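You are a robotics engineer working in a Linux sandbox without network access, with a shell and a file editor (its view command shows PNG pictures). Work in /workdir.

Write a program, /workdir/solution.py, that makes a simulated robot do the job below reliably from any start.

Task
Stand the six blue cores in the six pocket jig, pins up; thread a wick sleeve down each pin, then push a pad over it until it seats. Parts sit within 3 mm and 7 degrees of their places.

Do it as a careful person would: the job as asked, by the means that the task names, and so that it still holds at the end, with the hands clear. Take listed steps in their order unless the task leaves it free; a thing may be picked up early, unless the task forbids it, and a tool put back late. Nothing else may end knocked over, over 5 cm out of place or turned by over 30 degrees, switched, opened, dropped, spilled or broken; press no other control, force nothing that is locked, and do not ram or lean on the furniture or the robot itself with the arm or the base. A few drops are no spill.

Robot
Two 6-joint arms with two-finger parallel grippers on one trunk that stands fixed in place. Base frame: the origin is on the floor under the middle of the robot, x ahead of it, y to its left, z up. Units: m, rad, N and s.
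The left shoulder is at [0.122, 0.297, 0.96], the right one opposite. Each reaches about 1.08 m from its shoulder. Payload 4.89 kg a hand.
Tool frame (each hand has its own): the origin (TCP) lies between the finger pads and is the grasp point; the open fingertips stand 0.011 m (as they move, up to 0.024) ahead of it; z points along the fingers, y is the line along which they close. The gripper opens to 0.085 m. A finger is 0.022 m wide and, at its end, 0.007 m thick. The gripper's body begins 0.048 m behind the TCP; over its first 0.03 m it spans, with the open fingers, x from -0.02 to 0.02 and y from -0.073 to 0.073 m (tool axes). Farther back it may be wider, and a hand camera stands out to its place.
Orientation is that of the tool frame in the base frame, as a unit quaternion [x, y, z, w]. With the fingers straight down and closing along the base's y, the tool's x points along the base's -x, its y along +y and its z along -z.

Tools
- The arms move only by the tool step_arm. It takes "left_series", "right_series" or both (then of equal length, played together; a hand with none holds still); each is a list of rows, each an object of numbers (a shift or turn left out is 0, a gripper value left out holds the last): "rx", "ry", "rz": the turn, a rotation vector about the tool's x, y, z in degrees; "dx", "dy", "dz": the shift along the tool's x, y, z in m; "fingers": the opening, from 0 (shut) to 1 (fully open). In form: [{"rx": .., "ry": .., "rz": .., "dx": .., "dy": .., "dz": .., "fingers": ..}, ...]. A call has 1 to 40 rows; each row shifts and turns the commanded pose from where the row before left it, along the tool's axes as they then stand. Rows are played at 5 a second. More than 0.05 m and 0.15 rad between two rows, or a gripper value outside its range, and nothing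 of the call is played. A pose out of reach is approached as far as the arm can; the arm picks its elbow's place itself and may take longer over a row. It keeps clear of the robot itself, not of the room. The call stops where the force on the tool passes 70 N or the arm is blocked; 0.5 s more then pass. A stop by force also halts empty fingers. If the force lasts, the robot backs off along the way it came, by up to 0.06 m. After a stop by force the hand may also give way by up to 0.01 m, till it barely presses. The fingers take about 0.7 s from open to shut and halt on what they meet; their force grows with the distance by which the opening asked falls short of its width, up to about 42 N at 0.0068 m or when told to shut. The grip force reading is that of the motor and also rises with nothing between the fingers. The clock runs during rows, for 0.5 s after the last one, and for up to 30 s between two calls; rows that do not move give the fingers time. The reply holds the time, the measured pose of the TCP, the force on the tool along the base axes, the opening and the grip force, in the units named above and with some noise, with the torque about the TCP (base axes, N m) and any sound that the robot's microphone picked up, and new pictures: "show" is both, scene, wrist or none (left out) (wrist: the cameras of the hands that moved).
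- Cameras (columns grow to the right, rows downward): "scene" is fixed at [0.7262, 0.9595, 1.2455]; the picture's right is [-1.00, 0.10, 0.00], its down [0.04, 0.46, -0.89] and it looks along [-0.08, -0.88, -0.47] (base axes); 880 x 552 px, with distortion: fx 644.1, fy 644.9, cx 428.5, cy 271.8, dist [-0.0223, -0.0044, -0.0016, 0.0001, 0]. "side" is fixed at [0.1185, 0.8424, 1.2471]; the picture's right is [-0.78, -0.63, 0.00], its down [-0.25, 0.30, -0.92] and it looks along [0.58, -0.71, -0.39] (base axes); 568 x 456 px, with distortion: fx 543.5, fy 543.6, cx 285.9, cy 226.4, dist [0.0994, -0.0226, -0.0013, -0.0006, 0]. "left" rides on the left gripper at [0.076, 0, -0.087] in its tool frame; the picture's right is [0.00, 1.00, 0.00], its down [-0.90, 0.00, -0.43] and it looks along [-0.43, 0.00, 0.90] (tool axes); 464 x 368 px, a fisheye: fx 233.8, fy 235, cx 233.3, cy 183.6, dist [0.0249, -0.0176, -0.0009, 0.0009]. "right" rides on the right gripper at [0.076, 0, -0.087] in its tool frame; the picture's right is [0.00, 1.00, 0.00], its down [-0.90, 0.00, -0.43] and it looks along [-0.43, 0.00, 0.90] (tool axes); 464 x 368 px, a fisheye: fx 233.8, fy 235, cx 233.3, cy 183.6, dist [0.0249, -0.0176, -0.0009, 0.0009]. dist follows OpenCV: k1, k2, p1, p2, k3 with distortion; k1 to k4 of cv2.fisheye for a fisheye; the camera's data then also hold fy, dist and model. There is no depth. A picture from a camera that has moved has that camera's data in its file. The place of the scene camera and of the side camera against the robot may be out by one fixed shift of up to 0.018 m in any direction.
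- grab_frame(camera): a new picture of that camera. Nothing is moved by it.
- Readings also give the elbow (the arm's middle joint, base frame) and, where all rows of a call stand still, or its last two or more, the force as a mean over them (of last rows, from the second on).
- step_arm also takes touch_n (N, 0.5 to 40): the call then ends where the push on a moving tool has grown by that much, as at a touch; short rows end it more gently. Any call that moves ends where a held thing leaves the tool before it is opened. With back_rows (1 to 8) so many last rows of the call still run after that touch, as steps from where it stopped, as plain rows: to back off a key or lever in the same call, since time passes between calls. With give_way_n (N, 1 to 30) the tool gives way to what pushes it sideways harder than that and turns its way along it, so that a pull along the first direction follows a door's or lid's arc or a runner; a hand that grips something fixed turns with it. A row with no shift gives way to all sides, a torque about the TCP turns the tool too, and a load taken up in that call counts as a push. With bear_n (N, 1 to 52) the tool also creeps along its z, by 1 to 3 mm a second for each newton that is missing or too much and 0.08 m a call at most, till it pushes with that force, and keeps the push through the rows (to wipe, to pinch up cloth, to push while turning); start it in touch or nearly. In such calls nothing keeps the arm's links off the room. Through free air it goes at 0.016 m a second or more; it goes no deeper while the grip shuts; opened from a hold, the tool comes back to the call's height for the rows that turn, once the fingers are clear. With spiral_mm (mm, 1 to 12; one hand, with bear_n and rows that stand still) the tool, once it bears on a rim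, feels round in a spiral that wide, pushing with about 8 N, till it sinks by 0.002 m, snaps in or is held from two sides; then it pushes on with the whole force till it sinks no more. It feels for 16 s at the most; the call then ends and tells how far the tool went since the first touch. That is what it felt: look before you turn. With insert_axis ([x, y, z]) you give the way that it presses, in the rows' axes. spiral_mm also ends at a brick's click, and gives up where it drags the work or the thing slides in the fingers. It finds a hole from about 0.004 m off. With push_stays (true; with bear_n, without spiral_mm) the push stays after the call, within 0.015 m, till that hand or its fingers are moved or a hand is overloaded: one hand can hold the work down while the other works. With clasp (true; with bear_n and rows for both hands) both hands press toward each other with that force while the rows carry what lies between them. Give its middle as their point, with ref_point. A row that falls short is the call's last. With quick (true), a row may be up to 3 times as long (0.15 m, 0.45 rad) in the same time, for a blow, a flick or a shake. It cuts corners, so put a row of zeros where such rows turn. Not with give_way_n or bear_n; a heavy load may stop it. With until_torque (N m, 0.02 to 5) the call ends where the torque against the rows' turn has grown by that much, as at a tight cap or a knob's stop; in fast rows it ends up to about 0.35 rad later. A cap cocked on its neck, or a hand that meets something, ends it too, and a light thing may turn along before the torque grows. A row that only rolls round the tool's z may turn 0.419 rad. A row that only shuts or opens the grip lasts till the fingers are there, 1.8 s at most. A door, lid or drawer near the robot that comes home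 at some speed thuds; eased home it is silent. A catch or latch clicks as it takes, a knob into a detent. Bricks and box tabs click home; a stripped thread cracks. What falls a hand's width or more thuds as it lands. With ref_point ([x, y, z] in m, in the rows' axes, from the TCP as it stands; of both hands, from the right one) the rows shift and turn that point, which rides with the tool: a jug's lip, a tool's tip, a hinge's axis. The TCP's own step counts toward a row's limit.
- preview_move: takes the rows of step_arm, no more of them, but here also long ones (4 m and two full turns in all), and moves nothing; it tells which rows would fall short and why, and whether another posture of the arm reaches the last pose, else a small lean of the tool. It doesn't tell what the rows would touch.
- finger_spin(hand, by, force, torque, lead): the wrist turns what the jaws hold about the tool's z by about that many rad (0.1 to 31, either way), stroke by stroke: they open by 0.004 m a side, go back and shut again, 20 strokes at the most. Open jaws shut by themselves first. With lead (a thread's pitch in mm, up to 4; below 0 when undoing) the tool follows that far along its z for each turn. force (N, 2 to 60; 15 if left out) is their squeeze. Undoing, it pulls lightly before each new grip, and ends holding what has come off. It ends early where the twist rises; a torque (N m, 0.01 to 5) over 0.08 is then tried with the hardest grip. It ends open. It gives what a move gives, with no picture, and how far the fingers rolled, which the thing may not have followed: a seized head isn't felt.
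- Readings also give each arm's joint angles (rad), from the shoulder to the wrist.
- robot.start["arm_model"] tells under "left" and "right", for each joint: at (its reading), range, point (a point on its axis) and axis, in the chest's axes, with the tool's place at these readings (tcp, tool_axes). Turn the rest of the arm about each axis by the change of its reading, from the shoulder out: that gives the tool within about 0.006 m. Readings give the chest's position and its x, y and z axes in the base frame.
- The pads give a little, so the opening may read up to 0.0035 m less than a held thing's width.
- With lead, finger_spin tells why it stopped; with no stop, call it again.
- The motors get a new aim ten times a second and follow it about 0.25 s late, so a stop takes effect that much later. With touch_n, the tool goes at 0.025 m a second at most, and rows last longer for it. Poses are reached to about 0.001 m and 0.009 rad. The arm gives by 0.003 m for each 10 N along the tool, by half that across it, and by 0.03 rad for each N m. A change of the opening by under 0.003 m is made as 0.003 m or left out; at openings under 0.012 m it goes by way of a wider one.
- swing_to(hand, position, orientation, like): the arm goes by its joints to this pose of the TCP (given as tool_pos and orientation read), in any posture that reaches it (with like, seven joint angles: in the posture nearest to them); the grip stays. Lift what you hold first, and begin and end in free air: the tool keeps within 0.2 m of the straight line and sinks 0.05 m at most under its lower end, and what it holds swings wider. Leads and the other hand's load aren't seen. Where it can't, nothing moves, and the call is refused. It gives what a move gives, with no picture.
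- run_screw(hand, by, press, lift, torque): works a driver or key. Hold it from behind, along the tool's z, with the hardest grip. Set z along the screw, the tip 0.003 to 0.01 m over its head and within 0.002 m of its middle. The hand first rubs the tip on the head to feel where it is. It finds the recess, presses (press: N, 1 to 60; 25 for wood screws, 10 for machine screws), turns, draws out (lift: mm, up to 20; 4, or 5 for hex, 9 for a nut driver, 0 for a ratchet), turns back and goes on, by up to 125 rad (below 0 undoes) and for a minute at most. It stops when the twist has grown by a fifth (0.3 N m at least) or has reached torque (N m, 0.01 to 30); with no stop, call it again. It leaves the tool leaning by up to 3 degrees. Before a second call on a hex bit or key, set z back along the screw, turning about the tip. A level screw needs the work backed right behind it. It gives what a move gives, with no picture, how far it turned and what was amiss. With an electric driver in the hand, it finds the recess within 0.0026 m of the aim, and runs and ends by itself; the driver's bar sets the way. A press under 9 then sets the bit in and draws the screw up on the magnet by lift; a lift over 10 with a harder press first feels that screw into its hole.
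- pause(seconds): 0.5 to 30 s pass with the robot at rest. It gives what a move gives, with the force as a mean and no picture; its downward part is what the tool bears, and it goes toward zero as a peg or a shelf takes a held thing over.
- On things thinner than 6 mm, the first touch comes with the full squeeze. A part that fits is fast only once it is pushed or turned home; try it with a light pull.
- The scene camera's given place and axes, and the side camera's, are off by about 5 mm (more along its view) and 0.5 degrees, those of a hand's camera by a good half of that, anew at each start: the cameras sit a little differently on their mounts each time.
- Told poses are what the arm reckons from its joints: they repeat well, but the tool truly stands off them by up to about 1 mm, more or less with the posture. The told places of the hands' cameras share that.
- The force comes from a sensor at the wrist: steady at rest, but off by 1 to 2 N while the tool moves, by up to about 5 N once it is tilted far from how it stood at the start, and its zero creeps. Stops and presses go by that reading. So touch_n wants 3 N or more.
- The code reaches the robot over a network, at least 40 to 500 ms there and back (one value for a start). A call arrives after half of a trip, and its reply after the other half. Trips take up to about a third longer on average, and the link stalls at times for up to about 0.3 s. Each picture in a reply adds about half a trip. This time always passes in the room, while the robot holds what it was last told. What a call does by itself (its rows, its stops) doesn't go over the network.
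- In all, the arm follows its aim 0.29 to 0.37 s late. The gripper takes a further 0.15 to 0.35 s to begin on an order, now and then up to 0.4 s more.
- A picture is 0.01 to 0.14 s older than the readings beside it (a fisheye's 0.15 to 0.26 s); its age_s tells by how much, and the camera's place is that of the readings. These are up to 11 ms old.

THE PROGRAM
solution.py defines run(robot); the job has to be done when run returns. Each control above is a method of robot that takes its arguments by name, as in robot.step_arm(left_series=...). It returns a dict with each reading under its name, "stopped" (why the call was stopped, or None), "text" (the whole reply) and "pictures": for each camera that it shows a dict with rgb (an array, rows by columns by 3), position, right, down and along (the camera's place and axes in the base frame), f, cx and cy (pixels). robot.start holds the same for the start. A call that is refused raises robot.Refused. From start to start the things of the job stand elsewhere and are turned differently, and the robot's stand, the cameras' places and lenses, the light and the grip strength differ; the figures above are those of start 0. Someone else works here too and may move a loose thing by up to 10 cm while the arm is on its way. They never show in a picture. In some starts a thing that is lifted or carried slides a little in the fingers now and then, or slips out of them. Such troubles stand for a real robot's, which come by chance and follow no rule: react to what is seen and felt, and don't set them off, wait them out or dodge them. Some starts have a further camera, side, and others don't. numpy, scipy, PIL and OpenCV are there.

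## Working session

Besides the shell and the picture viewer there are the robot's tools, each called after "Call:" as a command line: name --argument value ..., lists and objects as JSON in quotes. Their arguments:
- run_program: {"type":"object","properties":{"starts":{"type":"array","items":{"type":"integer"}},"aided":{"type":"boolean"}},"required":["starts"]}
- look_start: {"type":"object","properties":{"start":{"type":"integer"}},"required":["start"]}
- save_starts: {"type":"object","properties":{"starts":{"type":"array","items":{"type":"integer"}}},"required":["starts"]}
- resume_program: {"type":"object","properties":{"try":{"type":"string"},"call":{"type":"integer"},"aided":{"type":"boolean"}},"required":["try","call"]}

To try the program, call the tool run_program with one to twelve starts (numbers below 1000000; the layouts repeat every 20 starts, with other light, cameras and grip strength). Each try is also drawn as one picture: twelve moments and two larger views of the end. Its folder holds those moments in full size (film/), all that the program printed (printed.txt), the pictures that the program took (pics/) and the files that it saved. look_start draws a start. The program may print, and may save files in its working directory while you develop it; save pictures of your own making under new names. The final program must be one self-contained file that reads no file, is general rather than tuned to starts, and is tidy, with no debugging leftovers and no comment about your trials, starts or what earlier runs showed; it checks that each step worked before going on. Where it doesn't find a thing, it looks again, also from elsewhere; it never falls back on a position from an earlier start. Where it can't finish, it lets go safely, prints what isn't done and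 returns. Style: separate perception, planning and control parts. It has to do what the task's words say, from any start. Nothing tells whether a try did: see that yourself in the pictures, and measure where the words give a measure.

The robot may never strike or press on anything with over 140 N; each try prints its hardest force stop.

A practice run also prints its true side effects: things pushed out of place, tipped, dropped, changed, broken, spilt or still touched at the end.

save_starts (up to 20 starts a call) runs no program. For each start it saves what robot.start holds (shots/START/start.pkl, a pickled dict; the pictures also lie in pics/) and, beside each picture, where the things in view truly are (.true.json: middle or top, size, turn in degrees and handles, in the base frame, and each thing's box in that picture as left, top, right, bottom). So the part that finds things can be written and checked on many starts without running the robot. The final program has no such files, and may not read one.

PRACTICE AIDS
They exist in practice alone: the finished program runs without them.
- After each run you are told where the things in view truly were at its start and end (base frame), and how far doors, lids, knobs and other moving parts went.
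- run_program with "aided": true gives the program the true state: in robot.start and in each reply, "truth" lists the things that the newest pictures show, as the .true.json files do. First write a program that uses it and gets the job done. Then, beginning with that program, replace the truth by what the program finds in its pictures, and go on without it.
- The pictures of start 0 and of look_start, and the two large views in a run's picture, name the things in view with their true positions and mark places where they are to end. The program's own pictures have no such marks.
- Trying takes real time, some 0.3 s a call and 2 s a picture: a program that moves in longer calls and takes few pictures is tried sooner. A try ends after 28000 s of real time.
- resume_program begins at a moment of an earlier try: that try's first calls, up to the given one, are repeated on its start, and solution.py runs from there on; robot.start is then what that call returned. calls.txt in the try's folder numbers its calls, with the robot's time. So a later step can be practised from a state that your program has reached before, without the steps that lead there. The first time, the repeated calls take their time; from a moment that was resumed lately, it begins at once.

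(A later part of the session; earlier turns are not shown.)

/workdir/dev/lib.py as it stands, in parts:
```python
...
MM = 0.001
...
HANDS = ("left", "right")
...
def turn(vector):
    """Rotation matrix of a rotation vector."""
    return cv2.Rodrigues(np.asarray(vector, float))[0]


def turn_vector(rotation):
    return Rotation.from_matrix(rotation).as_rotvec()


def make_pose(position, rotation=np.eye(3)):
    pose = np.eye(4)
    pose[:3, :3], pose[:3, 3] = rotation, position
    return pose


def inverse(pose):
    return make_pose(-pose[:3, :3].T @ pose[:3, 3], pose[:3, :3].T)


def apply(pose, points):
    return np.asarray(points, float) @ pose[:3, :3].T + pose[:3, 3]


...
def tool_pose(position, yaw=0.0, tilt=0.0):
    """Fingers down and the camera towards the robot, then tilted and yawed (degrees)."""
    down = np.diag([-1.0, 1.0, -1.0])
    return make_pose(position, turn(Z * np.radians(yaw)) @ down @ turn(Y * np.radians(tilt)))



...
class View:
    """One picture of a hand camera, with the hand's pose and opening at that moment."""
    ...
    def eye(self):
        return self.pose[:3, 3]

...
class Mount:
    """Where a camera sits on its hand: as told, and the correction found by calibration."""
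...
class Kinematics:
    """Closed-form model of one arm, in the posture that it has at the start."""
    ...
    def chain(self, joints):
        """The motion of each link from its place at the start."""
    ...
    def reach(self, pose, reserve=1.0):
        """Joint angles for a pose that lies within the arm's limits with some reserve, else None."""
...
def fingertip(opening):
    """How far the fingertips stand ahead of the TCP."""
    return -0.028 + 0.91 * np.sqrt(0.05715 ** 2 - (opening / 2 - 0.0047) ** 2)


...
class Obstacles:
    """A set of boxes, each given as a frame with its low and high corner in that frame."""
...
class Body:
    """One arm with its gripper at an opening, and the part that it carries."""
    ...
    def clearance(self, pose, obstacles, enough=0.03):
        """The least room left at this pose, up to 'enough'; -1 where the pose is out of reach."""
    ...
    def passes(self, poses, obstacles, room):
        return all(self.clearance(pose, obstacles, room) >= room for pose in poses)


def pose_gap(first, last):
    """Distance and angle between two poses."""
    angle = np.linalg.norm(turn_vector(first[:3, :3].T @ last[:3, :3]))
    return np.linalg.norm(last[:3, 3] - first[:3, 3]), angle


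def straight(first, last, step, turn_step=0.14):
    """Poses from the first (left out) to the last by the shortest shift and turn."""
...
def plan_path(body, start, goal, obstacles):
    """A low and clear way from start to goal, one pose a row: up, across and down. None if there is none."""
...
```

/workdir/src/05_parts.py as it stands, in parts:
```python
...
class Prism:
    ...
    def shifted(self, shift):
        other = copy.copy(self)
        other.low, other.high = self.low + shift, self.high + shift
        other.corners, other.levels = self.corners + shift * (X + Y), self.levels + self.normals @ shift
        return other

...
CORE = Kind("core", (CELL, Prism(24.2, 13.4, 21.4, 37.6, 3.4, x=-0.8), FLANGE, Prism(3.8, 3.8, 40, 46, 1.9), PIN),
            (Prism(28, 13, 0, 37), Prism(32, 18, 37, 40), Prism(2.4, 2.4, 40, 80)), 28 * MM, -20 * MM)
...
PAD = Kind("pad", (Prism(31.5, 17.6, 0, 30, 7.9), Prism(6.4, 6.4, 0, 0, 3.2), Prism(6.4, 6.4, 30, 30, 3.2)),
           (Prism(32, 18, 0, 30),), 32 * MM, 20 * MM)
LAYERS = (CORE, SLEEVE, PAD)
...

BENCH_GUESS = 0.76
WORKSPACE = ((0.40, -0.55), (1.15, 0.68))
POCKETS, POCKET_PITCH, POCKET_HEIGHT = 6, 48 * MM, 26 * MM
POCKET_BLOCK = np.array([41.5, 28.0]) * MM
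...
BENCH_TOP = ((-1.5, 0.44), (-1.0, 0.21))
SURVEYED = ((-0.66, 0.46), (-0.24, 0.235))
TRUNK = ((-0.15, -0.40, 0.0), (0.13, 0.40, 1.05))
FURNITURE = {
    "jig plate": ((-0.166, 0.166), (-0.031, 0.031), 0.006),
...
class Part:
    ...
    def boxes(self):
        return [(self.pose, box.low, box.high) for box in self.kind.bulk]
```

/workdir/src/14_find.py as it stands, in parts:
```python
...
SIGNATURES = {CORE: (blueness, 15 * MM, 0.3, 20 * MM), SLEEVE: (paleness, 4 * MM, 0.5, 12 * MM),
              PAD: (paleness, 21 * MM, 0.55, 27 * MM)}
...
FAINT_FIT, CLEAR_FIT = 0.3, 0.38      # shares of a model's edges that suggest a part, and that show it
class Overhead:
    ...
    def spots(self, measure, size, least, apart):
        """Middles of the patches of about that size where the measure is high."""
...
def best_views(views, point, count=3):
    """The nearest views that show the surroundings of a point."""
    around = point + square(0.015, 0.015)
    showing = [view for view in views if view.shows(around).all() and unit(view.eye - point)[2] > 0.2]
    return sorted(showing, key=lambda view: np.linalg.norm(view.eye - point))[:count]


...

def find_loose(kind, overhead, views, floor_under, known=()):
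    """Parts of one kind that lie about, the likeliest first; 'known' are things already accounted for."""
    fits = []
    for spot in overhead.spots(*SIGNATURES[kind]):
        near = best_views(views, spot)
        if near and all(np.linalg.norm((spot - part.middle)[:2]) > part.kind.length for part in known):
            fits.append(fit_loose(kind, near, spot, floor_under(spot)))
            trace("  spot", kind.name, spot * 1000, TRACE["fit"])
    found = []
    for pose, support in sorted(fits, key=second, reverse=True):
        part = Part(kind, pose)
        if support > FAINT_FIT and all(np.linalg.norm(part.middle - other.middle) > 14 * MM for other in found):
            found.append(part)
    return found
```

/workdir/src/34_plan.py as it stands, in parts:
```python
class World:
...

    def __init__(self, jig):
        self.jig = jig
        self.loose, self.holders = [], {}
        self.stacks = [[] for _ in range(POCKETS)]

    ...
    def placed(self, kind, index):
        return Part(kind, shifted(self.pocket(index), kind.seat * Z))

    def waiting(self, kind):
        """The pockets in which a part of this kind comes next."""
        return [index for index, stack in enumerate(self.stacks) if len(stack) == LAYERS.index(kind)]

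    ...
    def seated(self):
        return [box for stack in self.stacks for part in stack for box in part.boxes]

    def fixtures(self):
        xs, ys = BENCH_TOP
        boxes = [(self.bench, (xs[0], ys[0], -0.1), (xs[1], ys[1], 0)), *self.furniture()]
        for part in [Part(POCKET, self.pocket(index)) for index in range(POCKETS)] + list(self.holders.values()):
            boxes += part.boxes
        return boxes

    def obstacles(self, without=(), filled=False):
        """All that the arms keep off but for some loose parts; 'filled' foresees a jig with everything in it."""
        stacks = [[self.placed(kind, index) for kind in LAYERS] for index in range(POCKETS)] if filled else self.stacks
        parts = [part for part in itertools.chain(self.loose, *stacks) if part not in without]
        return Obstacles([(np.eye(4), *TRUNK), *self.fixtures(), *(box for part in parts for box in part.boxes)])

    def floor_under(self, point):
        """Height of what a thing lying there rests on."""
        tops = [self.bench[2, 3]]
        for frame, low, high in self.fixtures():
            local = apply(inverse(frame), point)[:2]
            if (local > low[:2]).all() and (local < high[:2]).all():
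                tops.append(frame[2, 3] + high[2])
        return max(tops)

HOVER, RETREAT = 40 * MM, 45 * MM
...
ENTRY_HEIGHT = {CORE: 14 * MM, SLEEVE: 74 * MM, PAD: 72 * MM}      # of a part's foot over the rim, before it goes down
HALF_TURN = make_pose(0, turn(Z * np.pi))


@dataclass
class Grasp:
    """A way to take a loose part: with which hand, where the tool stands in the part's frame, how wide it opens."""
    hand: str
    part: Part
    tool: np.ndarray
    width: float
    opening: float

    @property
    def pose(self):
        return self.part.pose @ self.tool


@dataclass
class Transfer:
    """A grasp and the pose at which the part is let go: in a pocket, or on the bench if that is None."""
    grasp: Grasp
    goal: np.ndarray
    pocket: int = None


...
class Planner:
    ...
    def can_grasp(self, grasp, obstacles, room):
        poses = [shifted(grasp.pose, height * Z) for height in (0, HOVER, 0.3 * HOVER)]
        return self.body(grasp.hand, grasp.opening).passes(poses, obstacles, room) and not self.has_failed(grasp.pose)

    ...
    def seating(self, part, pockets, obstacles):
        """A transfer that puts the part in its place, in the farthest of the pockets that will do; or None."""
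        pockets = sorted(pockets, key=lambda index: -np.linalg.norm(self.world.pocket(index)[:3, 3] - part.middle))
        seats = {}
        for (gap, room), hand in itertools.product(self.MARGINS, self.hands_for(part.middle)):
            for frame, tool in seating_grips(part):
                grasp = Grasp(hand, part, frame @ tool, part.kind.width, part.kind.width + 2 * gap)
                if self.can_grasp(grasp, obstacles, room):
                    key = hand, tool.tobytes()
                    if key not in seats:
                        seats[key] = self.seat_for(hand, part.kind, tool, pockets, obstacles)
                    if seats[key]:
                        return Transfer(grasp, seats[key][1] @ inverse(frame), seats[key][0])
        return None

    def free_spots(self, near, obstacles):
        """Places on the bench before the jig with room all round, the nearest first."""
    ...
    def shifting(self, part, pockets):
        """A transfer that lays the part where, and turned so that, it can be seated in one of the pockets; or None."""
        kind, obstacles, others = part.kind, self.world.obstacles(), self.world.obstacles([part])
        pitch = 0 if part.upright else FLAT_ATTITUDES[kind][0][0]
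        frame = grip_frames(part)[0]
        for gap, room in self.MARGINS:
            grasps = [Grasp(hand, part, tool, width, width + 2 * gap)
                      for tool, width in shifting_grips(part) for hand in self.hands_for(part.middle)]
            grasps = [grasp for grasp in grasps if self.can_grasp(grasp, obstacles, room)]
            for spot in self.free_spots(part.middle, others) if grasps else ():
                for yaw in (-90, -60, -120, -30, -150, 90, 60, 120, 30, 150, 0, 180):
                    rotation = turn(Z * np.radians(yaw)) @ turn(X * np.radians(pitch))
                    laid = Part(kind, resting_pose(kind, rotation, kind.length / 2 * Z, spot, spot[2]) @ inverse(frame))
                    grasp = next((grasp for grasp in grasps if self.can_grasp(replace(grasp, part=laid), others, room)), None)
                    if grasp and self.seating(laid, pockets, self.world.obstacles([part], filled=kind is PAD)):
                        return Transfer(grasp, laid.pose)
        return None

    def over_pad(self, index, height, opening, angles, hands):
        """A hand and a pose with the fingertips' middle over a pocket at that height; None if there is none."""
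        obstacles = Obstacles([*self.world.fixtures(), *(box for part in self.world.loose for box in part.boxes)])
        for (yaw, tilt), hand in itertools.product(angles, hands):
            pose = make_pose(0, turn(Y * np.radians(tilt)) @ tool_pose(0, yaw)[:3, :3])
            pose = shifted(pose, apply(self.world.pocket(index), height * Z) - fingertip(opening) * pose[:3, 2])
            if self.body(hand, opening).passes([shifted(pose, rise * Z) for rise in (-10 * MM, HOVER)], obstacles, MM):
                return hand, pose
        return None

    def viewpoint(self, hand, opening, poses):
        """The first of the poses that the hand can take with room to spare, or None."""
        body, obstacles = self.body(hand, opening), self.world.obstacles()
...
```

```bash
cd /workdir && cp -r src old/src_018 && python3 - <<'EOF'
import re
def sub(path, old, new, count=1):
    s=open(path).read()
    assert s.count(old)>=1,(path,old)
    open(path,'w').write(s.replace(old,new,count))

sub('src/05_parts.py','''        return [(self.pose, box.low, box.high) for box in self.kind.bulk]
''','''        return [(self.pose, box.low, box.high) for box in self.kind.bulk]

    def distance(self, point):
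        local = apply(inverse(self.pose), point)
        return min(np.linalg.norm(local - np.clip(local, box.low, box.high)) for box in self.kind.bulk)
''')

sub('src/14_find.py','''def find_loose(kind, overhead, views, floor_under, known=()):
    """Parts of one kind that lie about, the likeliest first; 'known' are things already accounted for."""
    fits = []
    for spot in overhead.spots(*SIGNATURES[kind]):
        near = best_views(views, spot)
        if near and all(np.linalg.norm((spot - part.middle)[:2]) > part.kind.length for part in known):
''','''def find_loose(kind, overhead, views, floor_under, known):
    """Parts of one kind that lie about, the likeliest first; 'known' are things already accounted for."""
    fits = []
    for spot in overhead.spots(*SIGNATURES[kind]):
        near = best_views(views, spot)
        if near and all(part.distance(spot) > 5 * MM for part in known):
''')
sub('src/14_find.py','''        if support > FAINT_FIT and all(np.linalg.norm(part.middle - other.middle) > 14 * MM for other in found):
''','''        if support > FAINT_FIT and all(other.distance(part.middle) > 2 * MM for other in [*known, *found]):
''')

s=open('src/34_plan.py').read()
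s=s.replace('''    def __init__(self, jig):
        self.jig = jig
        self.loose, self.holders = [], {}
''','''    def __init__(self):
        self.jig = None
        self.loose, self.holders = [], {}
''')
s=s.replace('''    def waiting(self, kind):''','''    def parts(self, kind):
        """The loose parts of one kind, from left to right."""
        return sorted((part for part in self.loose if part.kind is kind), key=lambda part: -part.middle[1])

    def wanted(self, kind):
        """How many parts of this kind are not in place yet."""
        return sum(len(stack) <= LAYERS.index(kind) for stack in self.stacks)

    def waiting(self, kind):''')
s=s.replace('''    def obstacles(self, without=(), filled=False):
        """All that the arms keep off but for some loose parts; 'filled' foresees a jig with everything in it."""
        stacks = [[self.placed(kind, index) for kind in LAYERS] for index in range(POCKETS)] if filled else self.stacks
        parts = [part for part in itertools.chain(self.loose, *stacks) if part not in without]
        return Obstacles([(np.eye(4), *TRUNK), *self.fixtures(), *(box for part in parts for box in part.boxes)])
''','''    def obstacles(self, without=(), filled=False):
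        """All that the arms keep off but for some parts; 'filled' foresees a jig with everything in it."""
        stacks = [[self.placed(kind, index) for kind in LAYERS] for index in range(POCKETS)] if filled else self.stacks
        parts = [part for part in itertools.chain(self.loose, *stacks) if part not in without]
        return Obstacles([(np.eye(4), *TRUNK), *self.fixtures(), *(box for part in parts for box in part.boxes)])

    def transit_obstacles(self):
        """What the arms keep off on their ways: all that is known, and the layer in which unseen parts may lie."""
        if self.jig is None:
            return Obstacles([(np.eye(4), *TRUNK), (np.eye(4), *UNSEEN_BENCH)])
        xs, ys = BENCH_TOP
        boxes = [(self.bench, (xs[0], ys[0], -0.1), (xs[1], ys[1], LOOSE_LAYER)), *self.fixtures(), *self.seated()]
        return Obstacles([(np.eye(4), *TRUNK), *boxes, *(box for part in self.loose for box in part.boxes)])
''')
s=s.replace('''HALF_TURN = make_pose(0, turn(Z * np.pi))
''','''HALF_TURN = make_pose(0, turn(Z * np.pi))
SKEWS = np.radians([(0, 0, 0), (9, 0, 0), (-9, 0, 0), (0, 0, 12), (0, 0, -12), (9, 0, 12), (9, 0, -12),
                    (-9, 0, 12), (-9, 0, -12)])
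''')
s=s.replace('''    """A way to take a loose part: with which hand, where the tool stands in the part's frame, how wide it opens."""
    hand: str
    part: Part
    tool: np.ndarray
    width: float
    opening: float

    @property
    def pose(self):
        return self.part.pose @ self.tool
''','''    """A way to take a loose part: with which hand, where the tool stands in the part's frame, how wide it opens.

    In a tight place the tool may come askew, by a turn about its own axes; the closing jaws then square the part.
    """
    hand: str
    part: Part
    tool: np.ndarray
    width: float
    opening: float
    skew: tuple = (0.0, 0.0, 0.0)

    @property
    def pose(self):
        pivot = apply(inverse(self.tool), self.part.kind.length / 2 * Z)
        return self.part.pose @ self.tool @ make_pose(pivot, turn(self.skew)) @ make_pose(-pivot)
''')
s=s.replace('''    """A grasp and the pose at which the part is let go: in a pocket, or on the bench if that is None."""
    grasp: Grasp
    goal: np.ndarray
    pocket: int = None
''','''    """A grasp, the part's pose in the hand, and where it is let go: in a pocket, or on the bench if that is None."""
    grasp: Grasp
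    held: np.ndarray
    goal: np.ndarray
    pocket: int = None
''')
s=s.replace('''                    if seats[key]:
                        return Transfer(grasp, seats[key][1] @ inverse(frame), seats[key][0])
''','''                    if seats[key]:
                        index, goal = seats[key]
                        side = inverse(frame) if part.kind is CORE else np.eye(4)
                        return Transfer(grasp, inverse(tool) @ side, goal @ side, index)
''')
s=s.replace('''        for gap, room in self.MARGINS:
            grasps = [Grasp(hand, part, tool, width, width + 2 * gap)
''','''        for skew, (gap, room) in itertools.product(SKEWS if kind is PAD else SKEWS[:1], self.MARGINS):
            grasps = [Grasp(hand, part, tool, width, width + 2 * gap, skew)
''')
s=s.replace('''                    grasp = next((grasp for grasp in grasps if self.can_grasp(replace(grasp, part=laid), others, room)), None)
                    if grasp and self.seating(laid, pockets, self.world.obstacles([part], filled=kind is PAD)):
                        return Transfer(grasp, laid.pose)
        return None
''','''                    grasp = next((grasp for grasp in grasps
                                  if self.can_grasp(replace(grasp, part=laid, skew=SKEWS[0]), others, room)), None)
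                    if grasp and self.seating(laid, pockets, self.world.obstacles([part], filled=kind is PAD)):
                        return Transfer(grasp, inverse(grasp.tool), laid.pose)
        return None

    def next_transfer(self, kind):
        """The next move for parts of this kind: one into its place if any allows it, else one to a better spot."""
        parts, pockets, obstacles = self.world.parts(kind), self.world.waiting(kind), self.world.obstacles()
        transfers = itertools.chain((self.seating(part, pockets, obstacles) for part in parts),
                                    (self.shifting(part, pockets) for part in parts))
        return next(filter(None, transfers), None)

    def hemmed_in(self, pad):
        """Whether a pad lies so that no hand could take it to its place once the jig is filled."""
        return self.seating(pad, range(POCKETS), self.world.obstacles(self.world.parts(PAD), filled=True)) is None
''')
i=s.index('    def over_pad(')
s=s[:i]+'''    def over_pocket(self, index, height, opening, yaw_sets, hands):
        """A hand and its poses, with the fingertips round a pocket's pin at that height, for one of the sets of yaws."""
        pocket, obstacles = self.world.pocket(index), self.world.obstacles(sum(self.world.stacks, []))
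        facing = pocket[:3, :3] @ turn(-Z * np.pi / 2)
        for tilt, hand, yaws in itertools.product((0, -8, -16), hands, yaw_sets):
            turns = [facing @ turn(Y * np.radians(tilt)) @ tool_pose(0, yaw)[:3, :3] for yaw in yaws]
            poses = [make_pose(apply(pocket, height * Z) - fingertip(opening) * axes[:, 2], axes) for axes in turns]
            ends = [shifted(pose, rise * Z) for pose in poses for rise in (-10 * MM, HOVER)]
            if self.body(hand, opening).passes(ends, obstacles, MM):
                return hand, poses
        return None

    def viewpoints(self, hand, opening, poses):
        """Those of the poses that the hand can take with room to spare."""
        body, obstacles = self.body(hand, opening), self.world.transit_obstacles()
        return (pose for pose in poses if body.clearance(pose, obstacles, 0.012) >= 0.012)
'''
open('src/34_plan.py','w').write(s)

sub('src/05_parts.py','''TRUNK = ((-0.15, -0.40, 0.0), (0.13, 0.40, 1.05))
''','''LOOSE_LAYER = 0.024
''')
sub('src/05_parts.py','''BENCH_GUESS = 0.76
WORKSPACE = ((0.40, -0.55), (1.15, 0.68))
''','''# In the base frame: the robot's trunk, and what is assumed of the bench until the jig is found.
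TRUNK = ((-0.15, -0.40, 0.0), (0.13, 0.40, 1.05))
UNSEEN_BENCH = ((0.40, -1.0, 0.0), (1.5, 1.0, 0.86))
BENCH_GUESS = 0.76
WORKSPACE = ((0.40, -0.55), (1.15, 0.68))

''')
EOF
cat > src/50_arm.py <<'EOF'


# ======================================================================================
# Control
# ======================================================================================

class Trouble(Exception):
    """A step did not go as planned."""


class Surprise(Trouble):
    """The bench is not as it was thought to be, at least about this spot."""

    def __init__(self, message, spot=None):
        super().__init__(message)
        self.spot = spot


class Slip(Trouble):
    """The robot stopped because what it held seemed to leave the fingers."""


class Link:
    """The robot and its latest readings."""

    def __init__(self, robot):
        self.robot, self.readings = robot, dict(robot.start)

    def step(self, **arguments):
        try:
            reply = self.robot.step_arm(**arguments)
        except self.robot.Refused as refusal:
            raise Trouble(f"the robot refused a move: {refusal}") from refusal
        self.readings.update(reply)
        trace_call(arguments, reply)
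        return reply


def row_between(before, after):
    step = inverse(before) @ after
    values = np.round([*step[:3, 3], *np.degrees(turn_vector(step[:3, :3]))], 6)
    return dict(zip(("dx", "dy", "dz", "rx", "ry", "rz"), map(float, values)))


class Arm:
    """One arm: its readings, its camera, its motions and the part that it holds."""

    FULL_OPENING = 0.085
    ROWS_A_CALL = 40

    def __init__(self, link, name):
        self.link, self.name, self.load = link, name, None
        self.kinematics = Kinematics(link.readings, name)
        told = View(link.readings["pictures"][name], Mount(np.eye(4)), self.opening).told
        self.mount = Mount(inverse(self.pose) @ told)

    def reading(self, key):
        return self.link.readings[f"{self.name}_{key}"]

    @property
    def pose(self):
        return make_pose(self.reading("tool_pos"), Rotation.from_quat(self.reading("orientation")).as_matrix())

    @property
    def opening(self):
        return max(0.0, self.reading("width"))

    def play(self, poses, opening=None, still=0, look=False, **options):
        """Run through the poses, one a row, and return why the robot stopped early, if it did.

        The fingers close on the way, but open only on arrival.
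        """
        opens_at = None if opening is None else 0 if opening < self.opening else len(poses)
        poses = poses + [poses[-1] if poses else self.pose] * still
        for end in reversed(range(len(poses), 0, -self.ROWS_A_CALL)):
            first = max(0, end - self.ROWS_A_CALL)
            rows = list(map(row_between, [self.pose] + poses[first:end], poses[first:end]))
            if opens_at in range(first, end):
                rows[opens_at - first]["fingers"] = float(np.clip(opening / self.FULL_OPENING, 0, 1))
            if look and end == len(poses):
                options["show"] = "wrist"
            reply = self.link.step(**{f"{self.name}_series": rows}, **options)
            if reply["stopped"] or "out of reach" in reply["text"]:
                return reply["stopped"] or "out of reach"
        return None

    def follow(self, poses, **options):
        """Run through the poses and make sure that the last one is reached."""
        stopped = self.play(poses, **options)
        if stopped and "left the tool" in stopped:
            raise Slip(f"the {self.name} hand lost its hold")
        if stopped:
            raise Surprise(f"the {self.name} arm stopped: {stopped}")
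        if poses:
            distance, angle = pose_gap(self.pose, poses[-1])
            if distance > 6 * MM or angle > 0.04:
                raise Trouble(f"the {self.name} arm fell short by {distance / MM:.0f} mm")

    def shift(self, shift, **options):
        self.follow(straight(self.pose, shifted(self.pose, shift), 0.015), **options)

    def lower(self, goal, force, step=4 * MM):
        """Line up over the goal and come down on it until the tool meets that force; returns the height left."""
        over = shifted(goal, (self.pose - goal)[2, 3] * Z)
        self.play(straight(self.pose, over, step, 0.03) + [over] + straight(over, goal, step), touch_n=force)
        return (self.pose - goal)[2, 3]

    def grip(self, opening):
        """Drive the fingers to an opening and return the one that they reach."""
        for _ in range(2):
            if not self.play([], opening=opening, still=1):
                break
        return self.opening

    def view(self):
        """The picture that came with the latest reply."""
        trace_view(self)
        return View(self.link.readings["pictures"][self.name], self.mount, self.opening)

    def look(self):
        self.play([], still=1, look=True)
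        return self.view()


class Mover:
    """Takes either hand to a pose along a clear path, with the other hand out of the way."""

    PARKED = {"left": tool_pose([0.45, 0.62, 1.05]), "right": tool_pose([0.45, -0.62, 1.05])}

    def __init__(self, robot, world):
        link = Link(robot)
        self.arms = {hand: Arm(link, hand) for hand in HANDS}
        self.world, self.active = world, HANDS[0]

    @property
    def hands(self):
        """Both hands, the one at work first."""
        return sorted(HANDS, key=lambda hand: hand != self.active)

    def path(self, hand, goal, opening=None):
        arm = self.arms[hand]
        body = Body(arm.kinematics, min(arm.opening, arm.opening if opening is None else opening), arm.load, reserve=0.3)
        path = plan_path(body, arm.pose, goal, self.world.transit_obstacles())
        if path is None:
            raise Trouble(f"the {hand} arm has no clear way")
        return path

    def park(self, hand):
        if pose_gap(self.arms[hand].pose, self.PARKED[hand])[0] > 0.02:
            self.arms[hand].follow(self.path(hand, self.PARKED[hand]))

    def go(self, hand, goal, opening=None, look=False):
        """Take a hand to a pose; with 'look', return the picture from there."""
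        path, arm = self.path(hand, goal, opening), self.arms[hand]
        self.park(next(other for other in HANDS if other != hand))
        self.active = hand
        arm.follow(path, opening=opening, still=2 if look else 1, look=look)
        return arm.view() if look else None
EOF
cat > src/01_trace.py <<'EOF'

np.set_printoptions(suppress=True, precision=2, linewidth=200)
TRACE = {"file": None, "calls": None, "time": 0.0, "views": [], "count": 0, "truth": None, "reply": None}
TRUE_NAMES = {"core": "blue core", "sleeve": "long wick sleeve", "pad": "bored pad"}


def trace(*items):
    items = [round(float(i), 2) if isinstance(i, (float, np.floating)) else i for i in items]
    print("%.1f #%d" % (TRACE["time"], TRACE["count"]), *items, file=TRACE["file"], flush=True)


def trace_tag(*items):
    TRACE["tag"] = " ".join(map(str, items))


def trace_view(arm):
    r = arm.link.readings
    TRACE["views"].append((TRACE["time"], arm.name, TRACE.get("tag"), r["pictures"][arm.name], arm.opening, r.get("truth")))


def truth_off(kind, pose):
    """True middle less the believed one (mm), the true yaw and tilt."""
    middle = apply(pose, Z * kind.length / 2)
    things = [o for o in TRACE["truth"] or [] if o["name"] == TRUE_NAMES[kind.name]]
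    if not things:
        return "T:none"
    o = min(things, key=lambda o: np.linalg.norm(np.array(o["centre"]) - middle))
    yaw, tilt = np.degrees(np.arctan2(pose[1, 0], pose[0, 0])), np.degrees(np.arccos(np.clip(pose[2, 2], -1, 1)))
    return "T:%s yaw %.0f/%.0f tilt %.0f/%.0f" % (((np.array(o["centre"]) - middle) * 1000).round(1), o["yaw"], yaw, o["tilt"], tilt)


def trace_call(arguments, reply):
    TRACE["time"] = reply["time"]
    TRACE["count"] += 1
    if reply.get("pictures"):
        TRACE["truth"] = reply.get("truth")
    extra = [l for l in reply["text"].split("\n") if not any(l.startswith(k + ":") for k in reply) and not l.startswith(("left joints", "right joints", "stopped in row"))]
    if TRACE["calls"] is None:
        TRACE["calls"] = open("moves.txt", "w")
    for hand in HANDS:
        rows = arguments.get(hand + "_series")
        if rows:
            options = {k: v for k, v in arguments.items() if "series" not in k}
            print(TRACE["count"], reply["time"], hand, len(rows), [round(r["fingers"] * 85, 1) for r in rows if "fingers" in r], options, np.array(reply[hand + "_tool_pos"]) * 1000, reply[hand + "_ft_force"], reply[hand + "_width"], reply[hand + "_gripper_force"], (reply["stopped"] or "")[:70], extra, file=TRACE["calls"], flush=True)
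    if extra:
        trace("  reply:", extra)
EOF
cat dev/exp_pad2.py dev/t_held.py; cat runs/015_start4/trace.txt | cut -c1-220 | tail -30
```

```text
import pickle,time,sys
sys.path.insert(0,'/workdir/dev')
import aid
def mk_world(n):
    import t_plan
    W0=t_plan.world_of(n);W=World(W0.jig);W.holders=W0.holders
    K={k.name:k for k in(CORE,SLEEVE,PAD)}
    W.loose=[Part(K[p.kind.name],p.pose) for p in W0.loose]
    return W
def near(link,name,p):
    T=[o for o in link.readings['truth'] if o['name']==name]
    if not T: return None
    o=min(T,key=lambda o:np.linalg.norm(np.array(o['centre'])-p))
    return {k:o[k] for k in('centre','yaw','tilt','foot_top_z')} if np.linalg.norm(np.array(o['centre'])-p)<0.06 else None

def run(robot):
    TRACE['file']=open('trace.txt','w')
    st=pickle.load(open('/workdir/shots/4/start.pkl','rb'))
    link=Link(robot);now=link.readings;link.readings=dict(st);arms={h:Arm(link,h) for h in HANDS};link.readings.update(now)
    W=mk_world(4);cores=[p for p in W.loose if p.kind is CORE]
    for i,p in zip((5,4,3),[cores[0],cores[3],cores[1]]):
        W.loose.remove(p);W.stacks[i]=[Part(CORE,W.pocket(i)@make_pose(-Z*0.020))]
    W.loose.remove([p for p in W.loose if p.kind is SLEEVE][0])
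    L,R=arms['left'],arms['right']
    def go(arm,goal,O,load=None,opening=None,**k):
        path=plan_path(Body(arm.kinematics,max(arm.opening,opening or 0),load),arm.pose,goal,O)
        if path is None: raise Trouble('no path')
        arm.play(path,opening=opening,**k)
    def snap(arm,tag):
        TRACE['tag']=tag;return arm.look()
    S='long wick sleeve';P='bored pad'
    try:
        pin=np.array([0.790,0.1795,0.846])
        pads=[p for p in W.loose if p.kind is PAD];W.loose.remove(pads[2])
        W.stacks[5].append(Part(PAD,W.pocket(5)@make_pose(Z*0.022)))
        G=tool_pose([0.790,0.1795,0.838+fingertip(0.008)])
        go(L,shifted(G,Z*0.02),W.obstacles(),opening=0.008);L.play(straight(L.pose,shifted(G,Z*0.003),0.004));snap(L,'over')
        for _ in range(14):
            L.play([shifted(L.pose,-Z*0.0015)],still=1,look=True);trace(' push',(L.pose-G)[:3,3]*1000,L.force,near(link,P,pin))
            if L.force[2]>38: break
        snap(L,'pushed');trace(near(link,S,pin))
        L.play(straight(L.pose,shifted(L.pose,Z*0.06),0.02));snap(L,'up');trace(L.pose[:3,3]*1000,near(link,P,pin),near(link,S,pin),near(link,'blue core',pin-Z*0.04))
        G=tool_pose([0.790,0.1795,0.820+fingertip(0.03)])
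        L.grip(0.038);L.play(straight(L.pose,shifted(G,Z*0.03),0.02));L.play(straight(L.pose,G,0.01))
        for w in (0.033,0.030,0.027):
            L.grip(w);trace(w,L.opening*1000,L.reading('gripper_force'))
        for _ in range(5):
            L.play([shifted(L.pose,Z*0.002)],still=1,look=True);trace(' pull',(L.pose-G)[:3,3]*1000,L.force,near(link,P,pin),near(link,'blue core',pin-Z*0.04))
        L.grip(0.038);snap(L,'let');trace(near(link,P,pin),near(link,'blue core',pin-Z*0.04))
        L.play(straight(L.pose,shifted(L.pose,Z*0.06),0.02))
        p=pads[3];O=W.obstacles([p])
        for pose,g,deg,high in lying_grips(p):
            if Body(L.kinematics,0.044).clearance(pose@g,O)>0.001: break
        trace(deg,high)
        go(L,shifted(pose@g,Z*0.04),W.obstacles(),opening=0.044)
        for w in (0.031,0.030,0.029,0.028,0.026,0.023):
            L.play(straight(L.pose,pose@g,0.01),touch_n=6)
            L.grip(w);trace(w,L.opening*1000,L.reading('gripper_force'))
            L.slide(shifted(L.pose,Z*0.03));snap(L,'lifted');trace(near(link,P,p.middle),L.opening*1000,L.reading('gripper_force'))
            L.slide(shifted(pose@g,Z*0.001));L.grip(0.044)
    finally:
        pickle.dump(dict(views=TRACE['views'],cal={h:(a.mount.nominal,a.mount.correction,W.jig) for h,a in arms.items()}),open('log.pkl','wb'))
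from cache import *
from mont import mont
what=sys.argv[1];ims=[];lab=[];E=[]
for r in R16:
    V,M,J=cached(r);D={}
    for k,v in enumerate(V):
        if not(v.tag.startswith(what) and v.tag.endswith('above')): continue
        kind=KIND[what];l=V[k-1]
        if not l.tag.endswith('lifted'): continue
        P0=nearest_true(l,kind,l.tool[:3,3]);P=nearest_true(v,kind,v.tool[:3,3])
        if P is None or P0 is None or np.linalg.norm(P[:3,3]-v.tool[:3,3])>0.06: continue
        h0=inverse(l.tool)@P0
        if kind is not CORE and h0[2,2]>0: h0=h0@make_pose(Z*kind.length,turn(Y*np.pi))
        m=Part(kind,h0).middle*[1,0,1];z=unit(h0[:3,2]*[1,0,1]);x=Y*(np.sign(h0[1,0]) or 1)
        h0=make_pose(m-z*kind.length/2,np.column_stack([x,np.cross(z,x),z]))
        f,s=measure_held(v,Part(kind,h0))
        c=Part(kind,P).middle;e0=(Part(kind,v.tool@h0).middle-c)*1000;e=(Part(kind,v.tool@f).middle-c)*1000
        tl=lambda P:np.degrees(np.arcsin(P[0,2]))
        tt=np.degrees(np.arccos(abs(P[2,2])))
        high=(v.eye-v.tool[:3,3])[0]>-0.08
        bad=abs(e[0])>1.7 or abs(e[2])>2 or abs(abs(tl(v.tool@f))-tt)>2.5
        E.append([high,*e0,*e])
        if bad: print(r[-2:],v.tag,'high' if high else 'low ','prior',e0.round(1),'fit',e.round(1),'tilt prior %.1f fit %.1f true %.0f'%(tl(v.tool@h0),tl(v.tool@f),tt),TRACE['held'])
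        if bad: ims.append(overlay(v,[(kind.looks,v.tool@f),(kind.looks,v.tool@h0)],c,50,3.6));lab.append(r[-2:]+v.tag)
E=np.array(E)
for h in(0,1): print(h,(E[:,0]==h).sum(),np.median(E[E[:,0]==h],0)[1:],E[E[:,0]==h].std(0)[1:])
if ims: mont(ims[:10],'/tmp/m_%s.png'%what,5,1,lab)
chest position: [0.0002, -0.0, 0.9599]
chest axes: [[1.0, 0.0, 0.0], [0.0, 1.0, 0.0], [0.0, 0.0, 1.0]]
0.0 [[-0.29  0.93 -0.24  0.63]
 [ 0.71  0.37  0.6   0.09]
 [ 0.64  0.   -0.77  0.79]
 [ 0.    0.    0.    1.  ]] [ 0.48  0.95  1.11  1.48  2.   -0.58] [[-2.97 -1.66  0.03 -1.15 -2.97 -3.05]
 [ 2.97  1.95  2.86  4.76  2.97  3.05]] [[-0.    0.3   0.96]
 [ 0.36  0.25  1.21]
 [ 0.67  0.09  1.03]
 [ 0.61 -0.02  1.03]
 [ 0.69 -0.06  0.97]]
0.0 [ 0.71 -0.14  0.98]
349.5 [ 0.12 -0.41  0.13]
350.8 31.0 31.6 0.4
352.8 {'centre': [0.625, 0.096, 0.799], 'yaw': 22.0, 'tilt': 90, 'foot_top_z': [0.79, 0.809]} 31.6 0.3
356.2 [-0.18 -0.01 -0.07]
358.3 30.0 30.4 0.2
360.3 {'centre': [0.624, 0.098, 0.797], 'yaw': 22.0, 'tilt': 88, 'foot_top_z': [0.788, 0.807]} 30.8 1.7
363.7 [ 0.32  0.69 -0.37]
365.0 29.0 29.2 1.5
367.1 {'centre': [0.624, 0.099, 0.8], 'yaw': 23.0, 'tilt': 90, 'foot_top_z': [0.79, 0.809]} 29.2 0.9
370.6 [0.72 0.19 0.33]
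371.9 28.0 28.8 1.2
373.9 {'centre': [0.624, 0.099, 0.799], 'yaw': 23.0, 'tilt': 90, 'foot_top_z': [0.789, 0.81]} 28.8 1.5
377.3 [-0.38  0.49  0.23]
378.8 26.0 26.8 1.9
380.8 {'centre': [0.624, 0.099, 0.8], 'yaw': 23.0, 'tilt': 90, 'foot_top_z': [0.79, 0.81]} 26.8 1.9
384.3 [0.12 0.59 0.23]
385.6 23.0 24.4 3.5
387.6 {'centre': [0.624, 0.098, 0.8], 'yaw': 22.0, 'tilt': 90, 'foot_top_z': [0.79, 0.81]} 24.4 3.4
```

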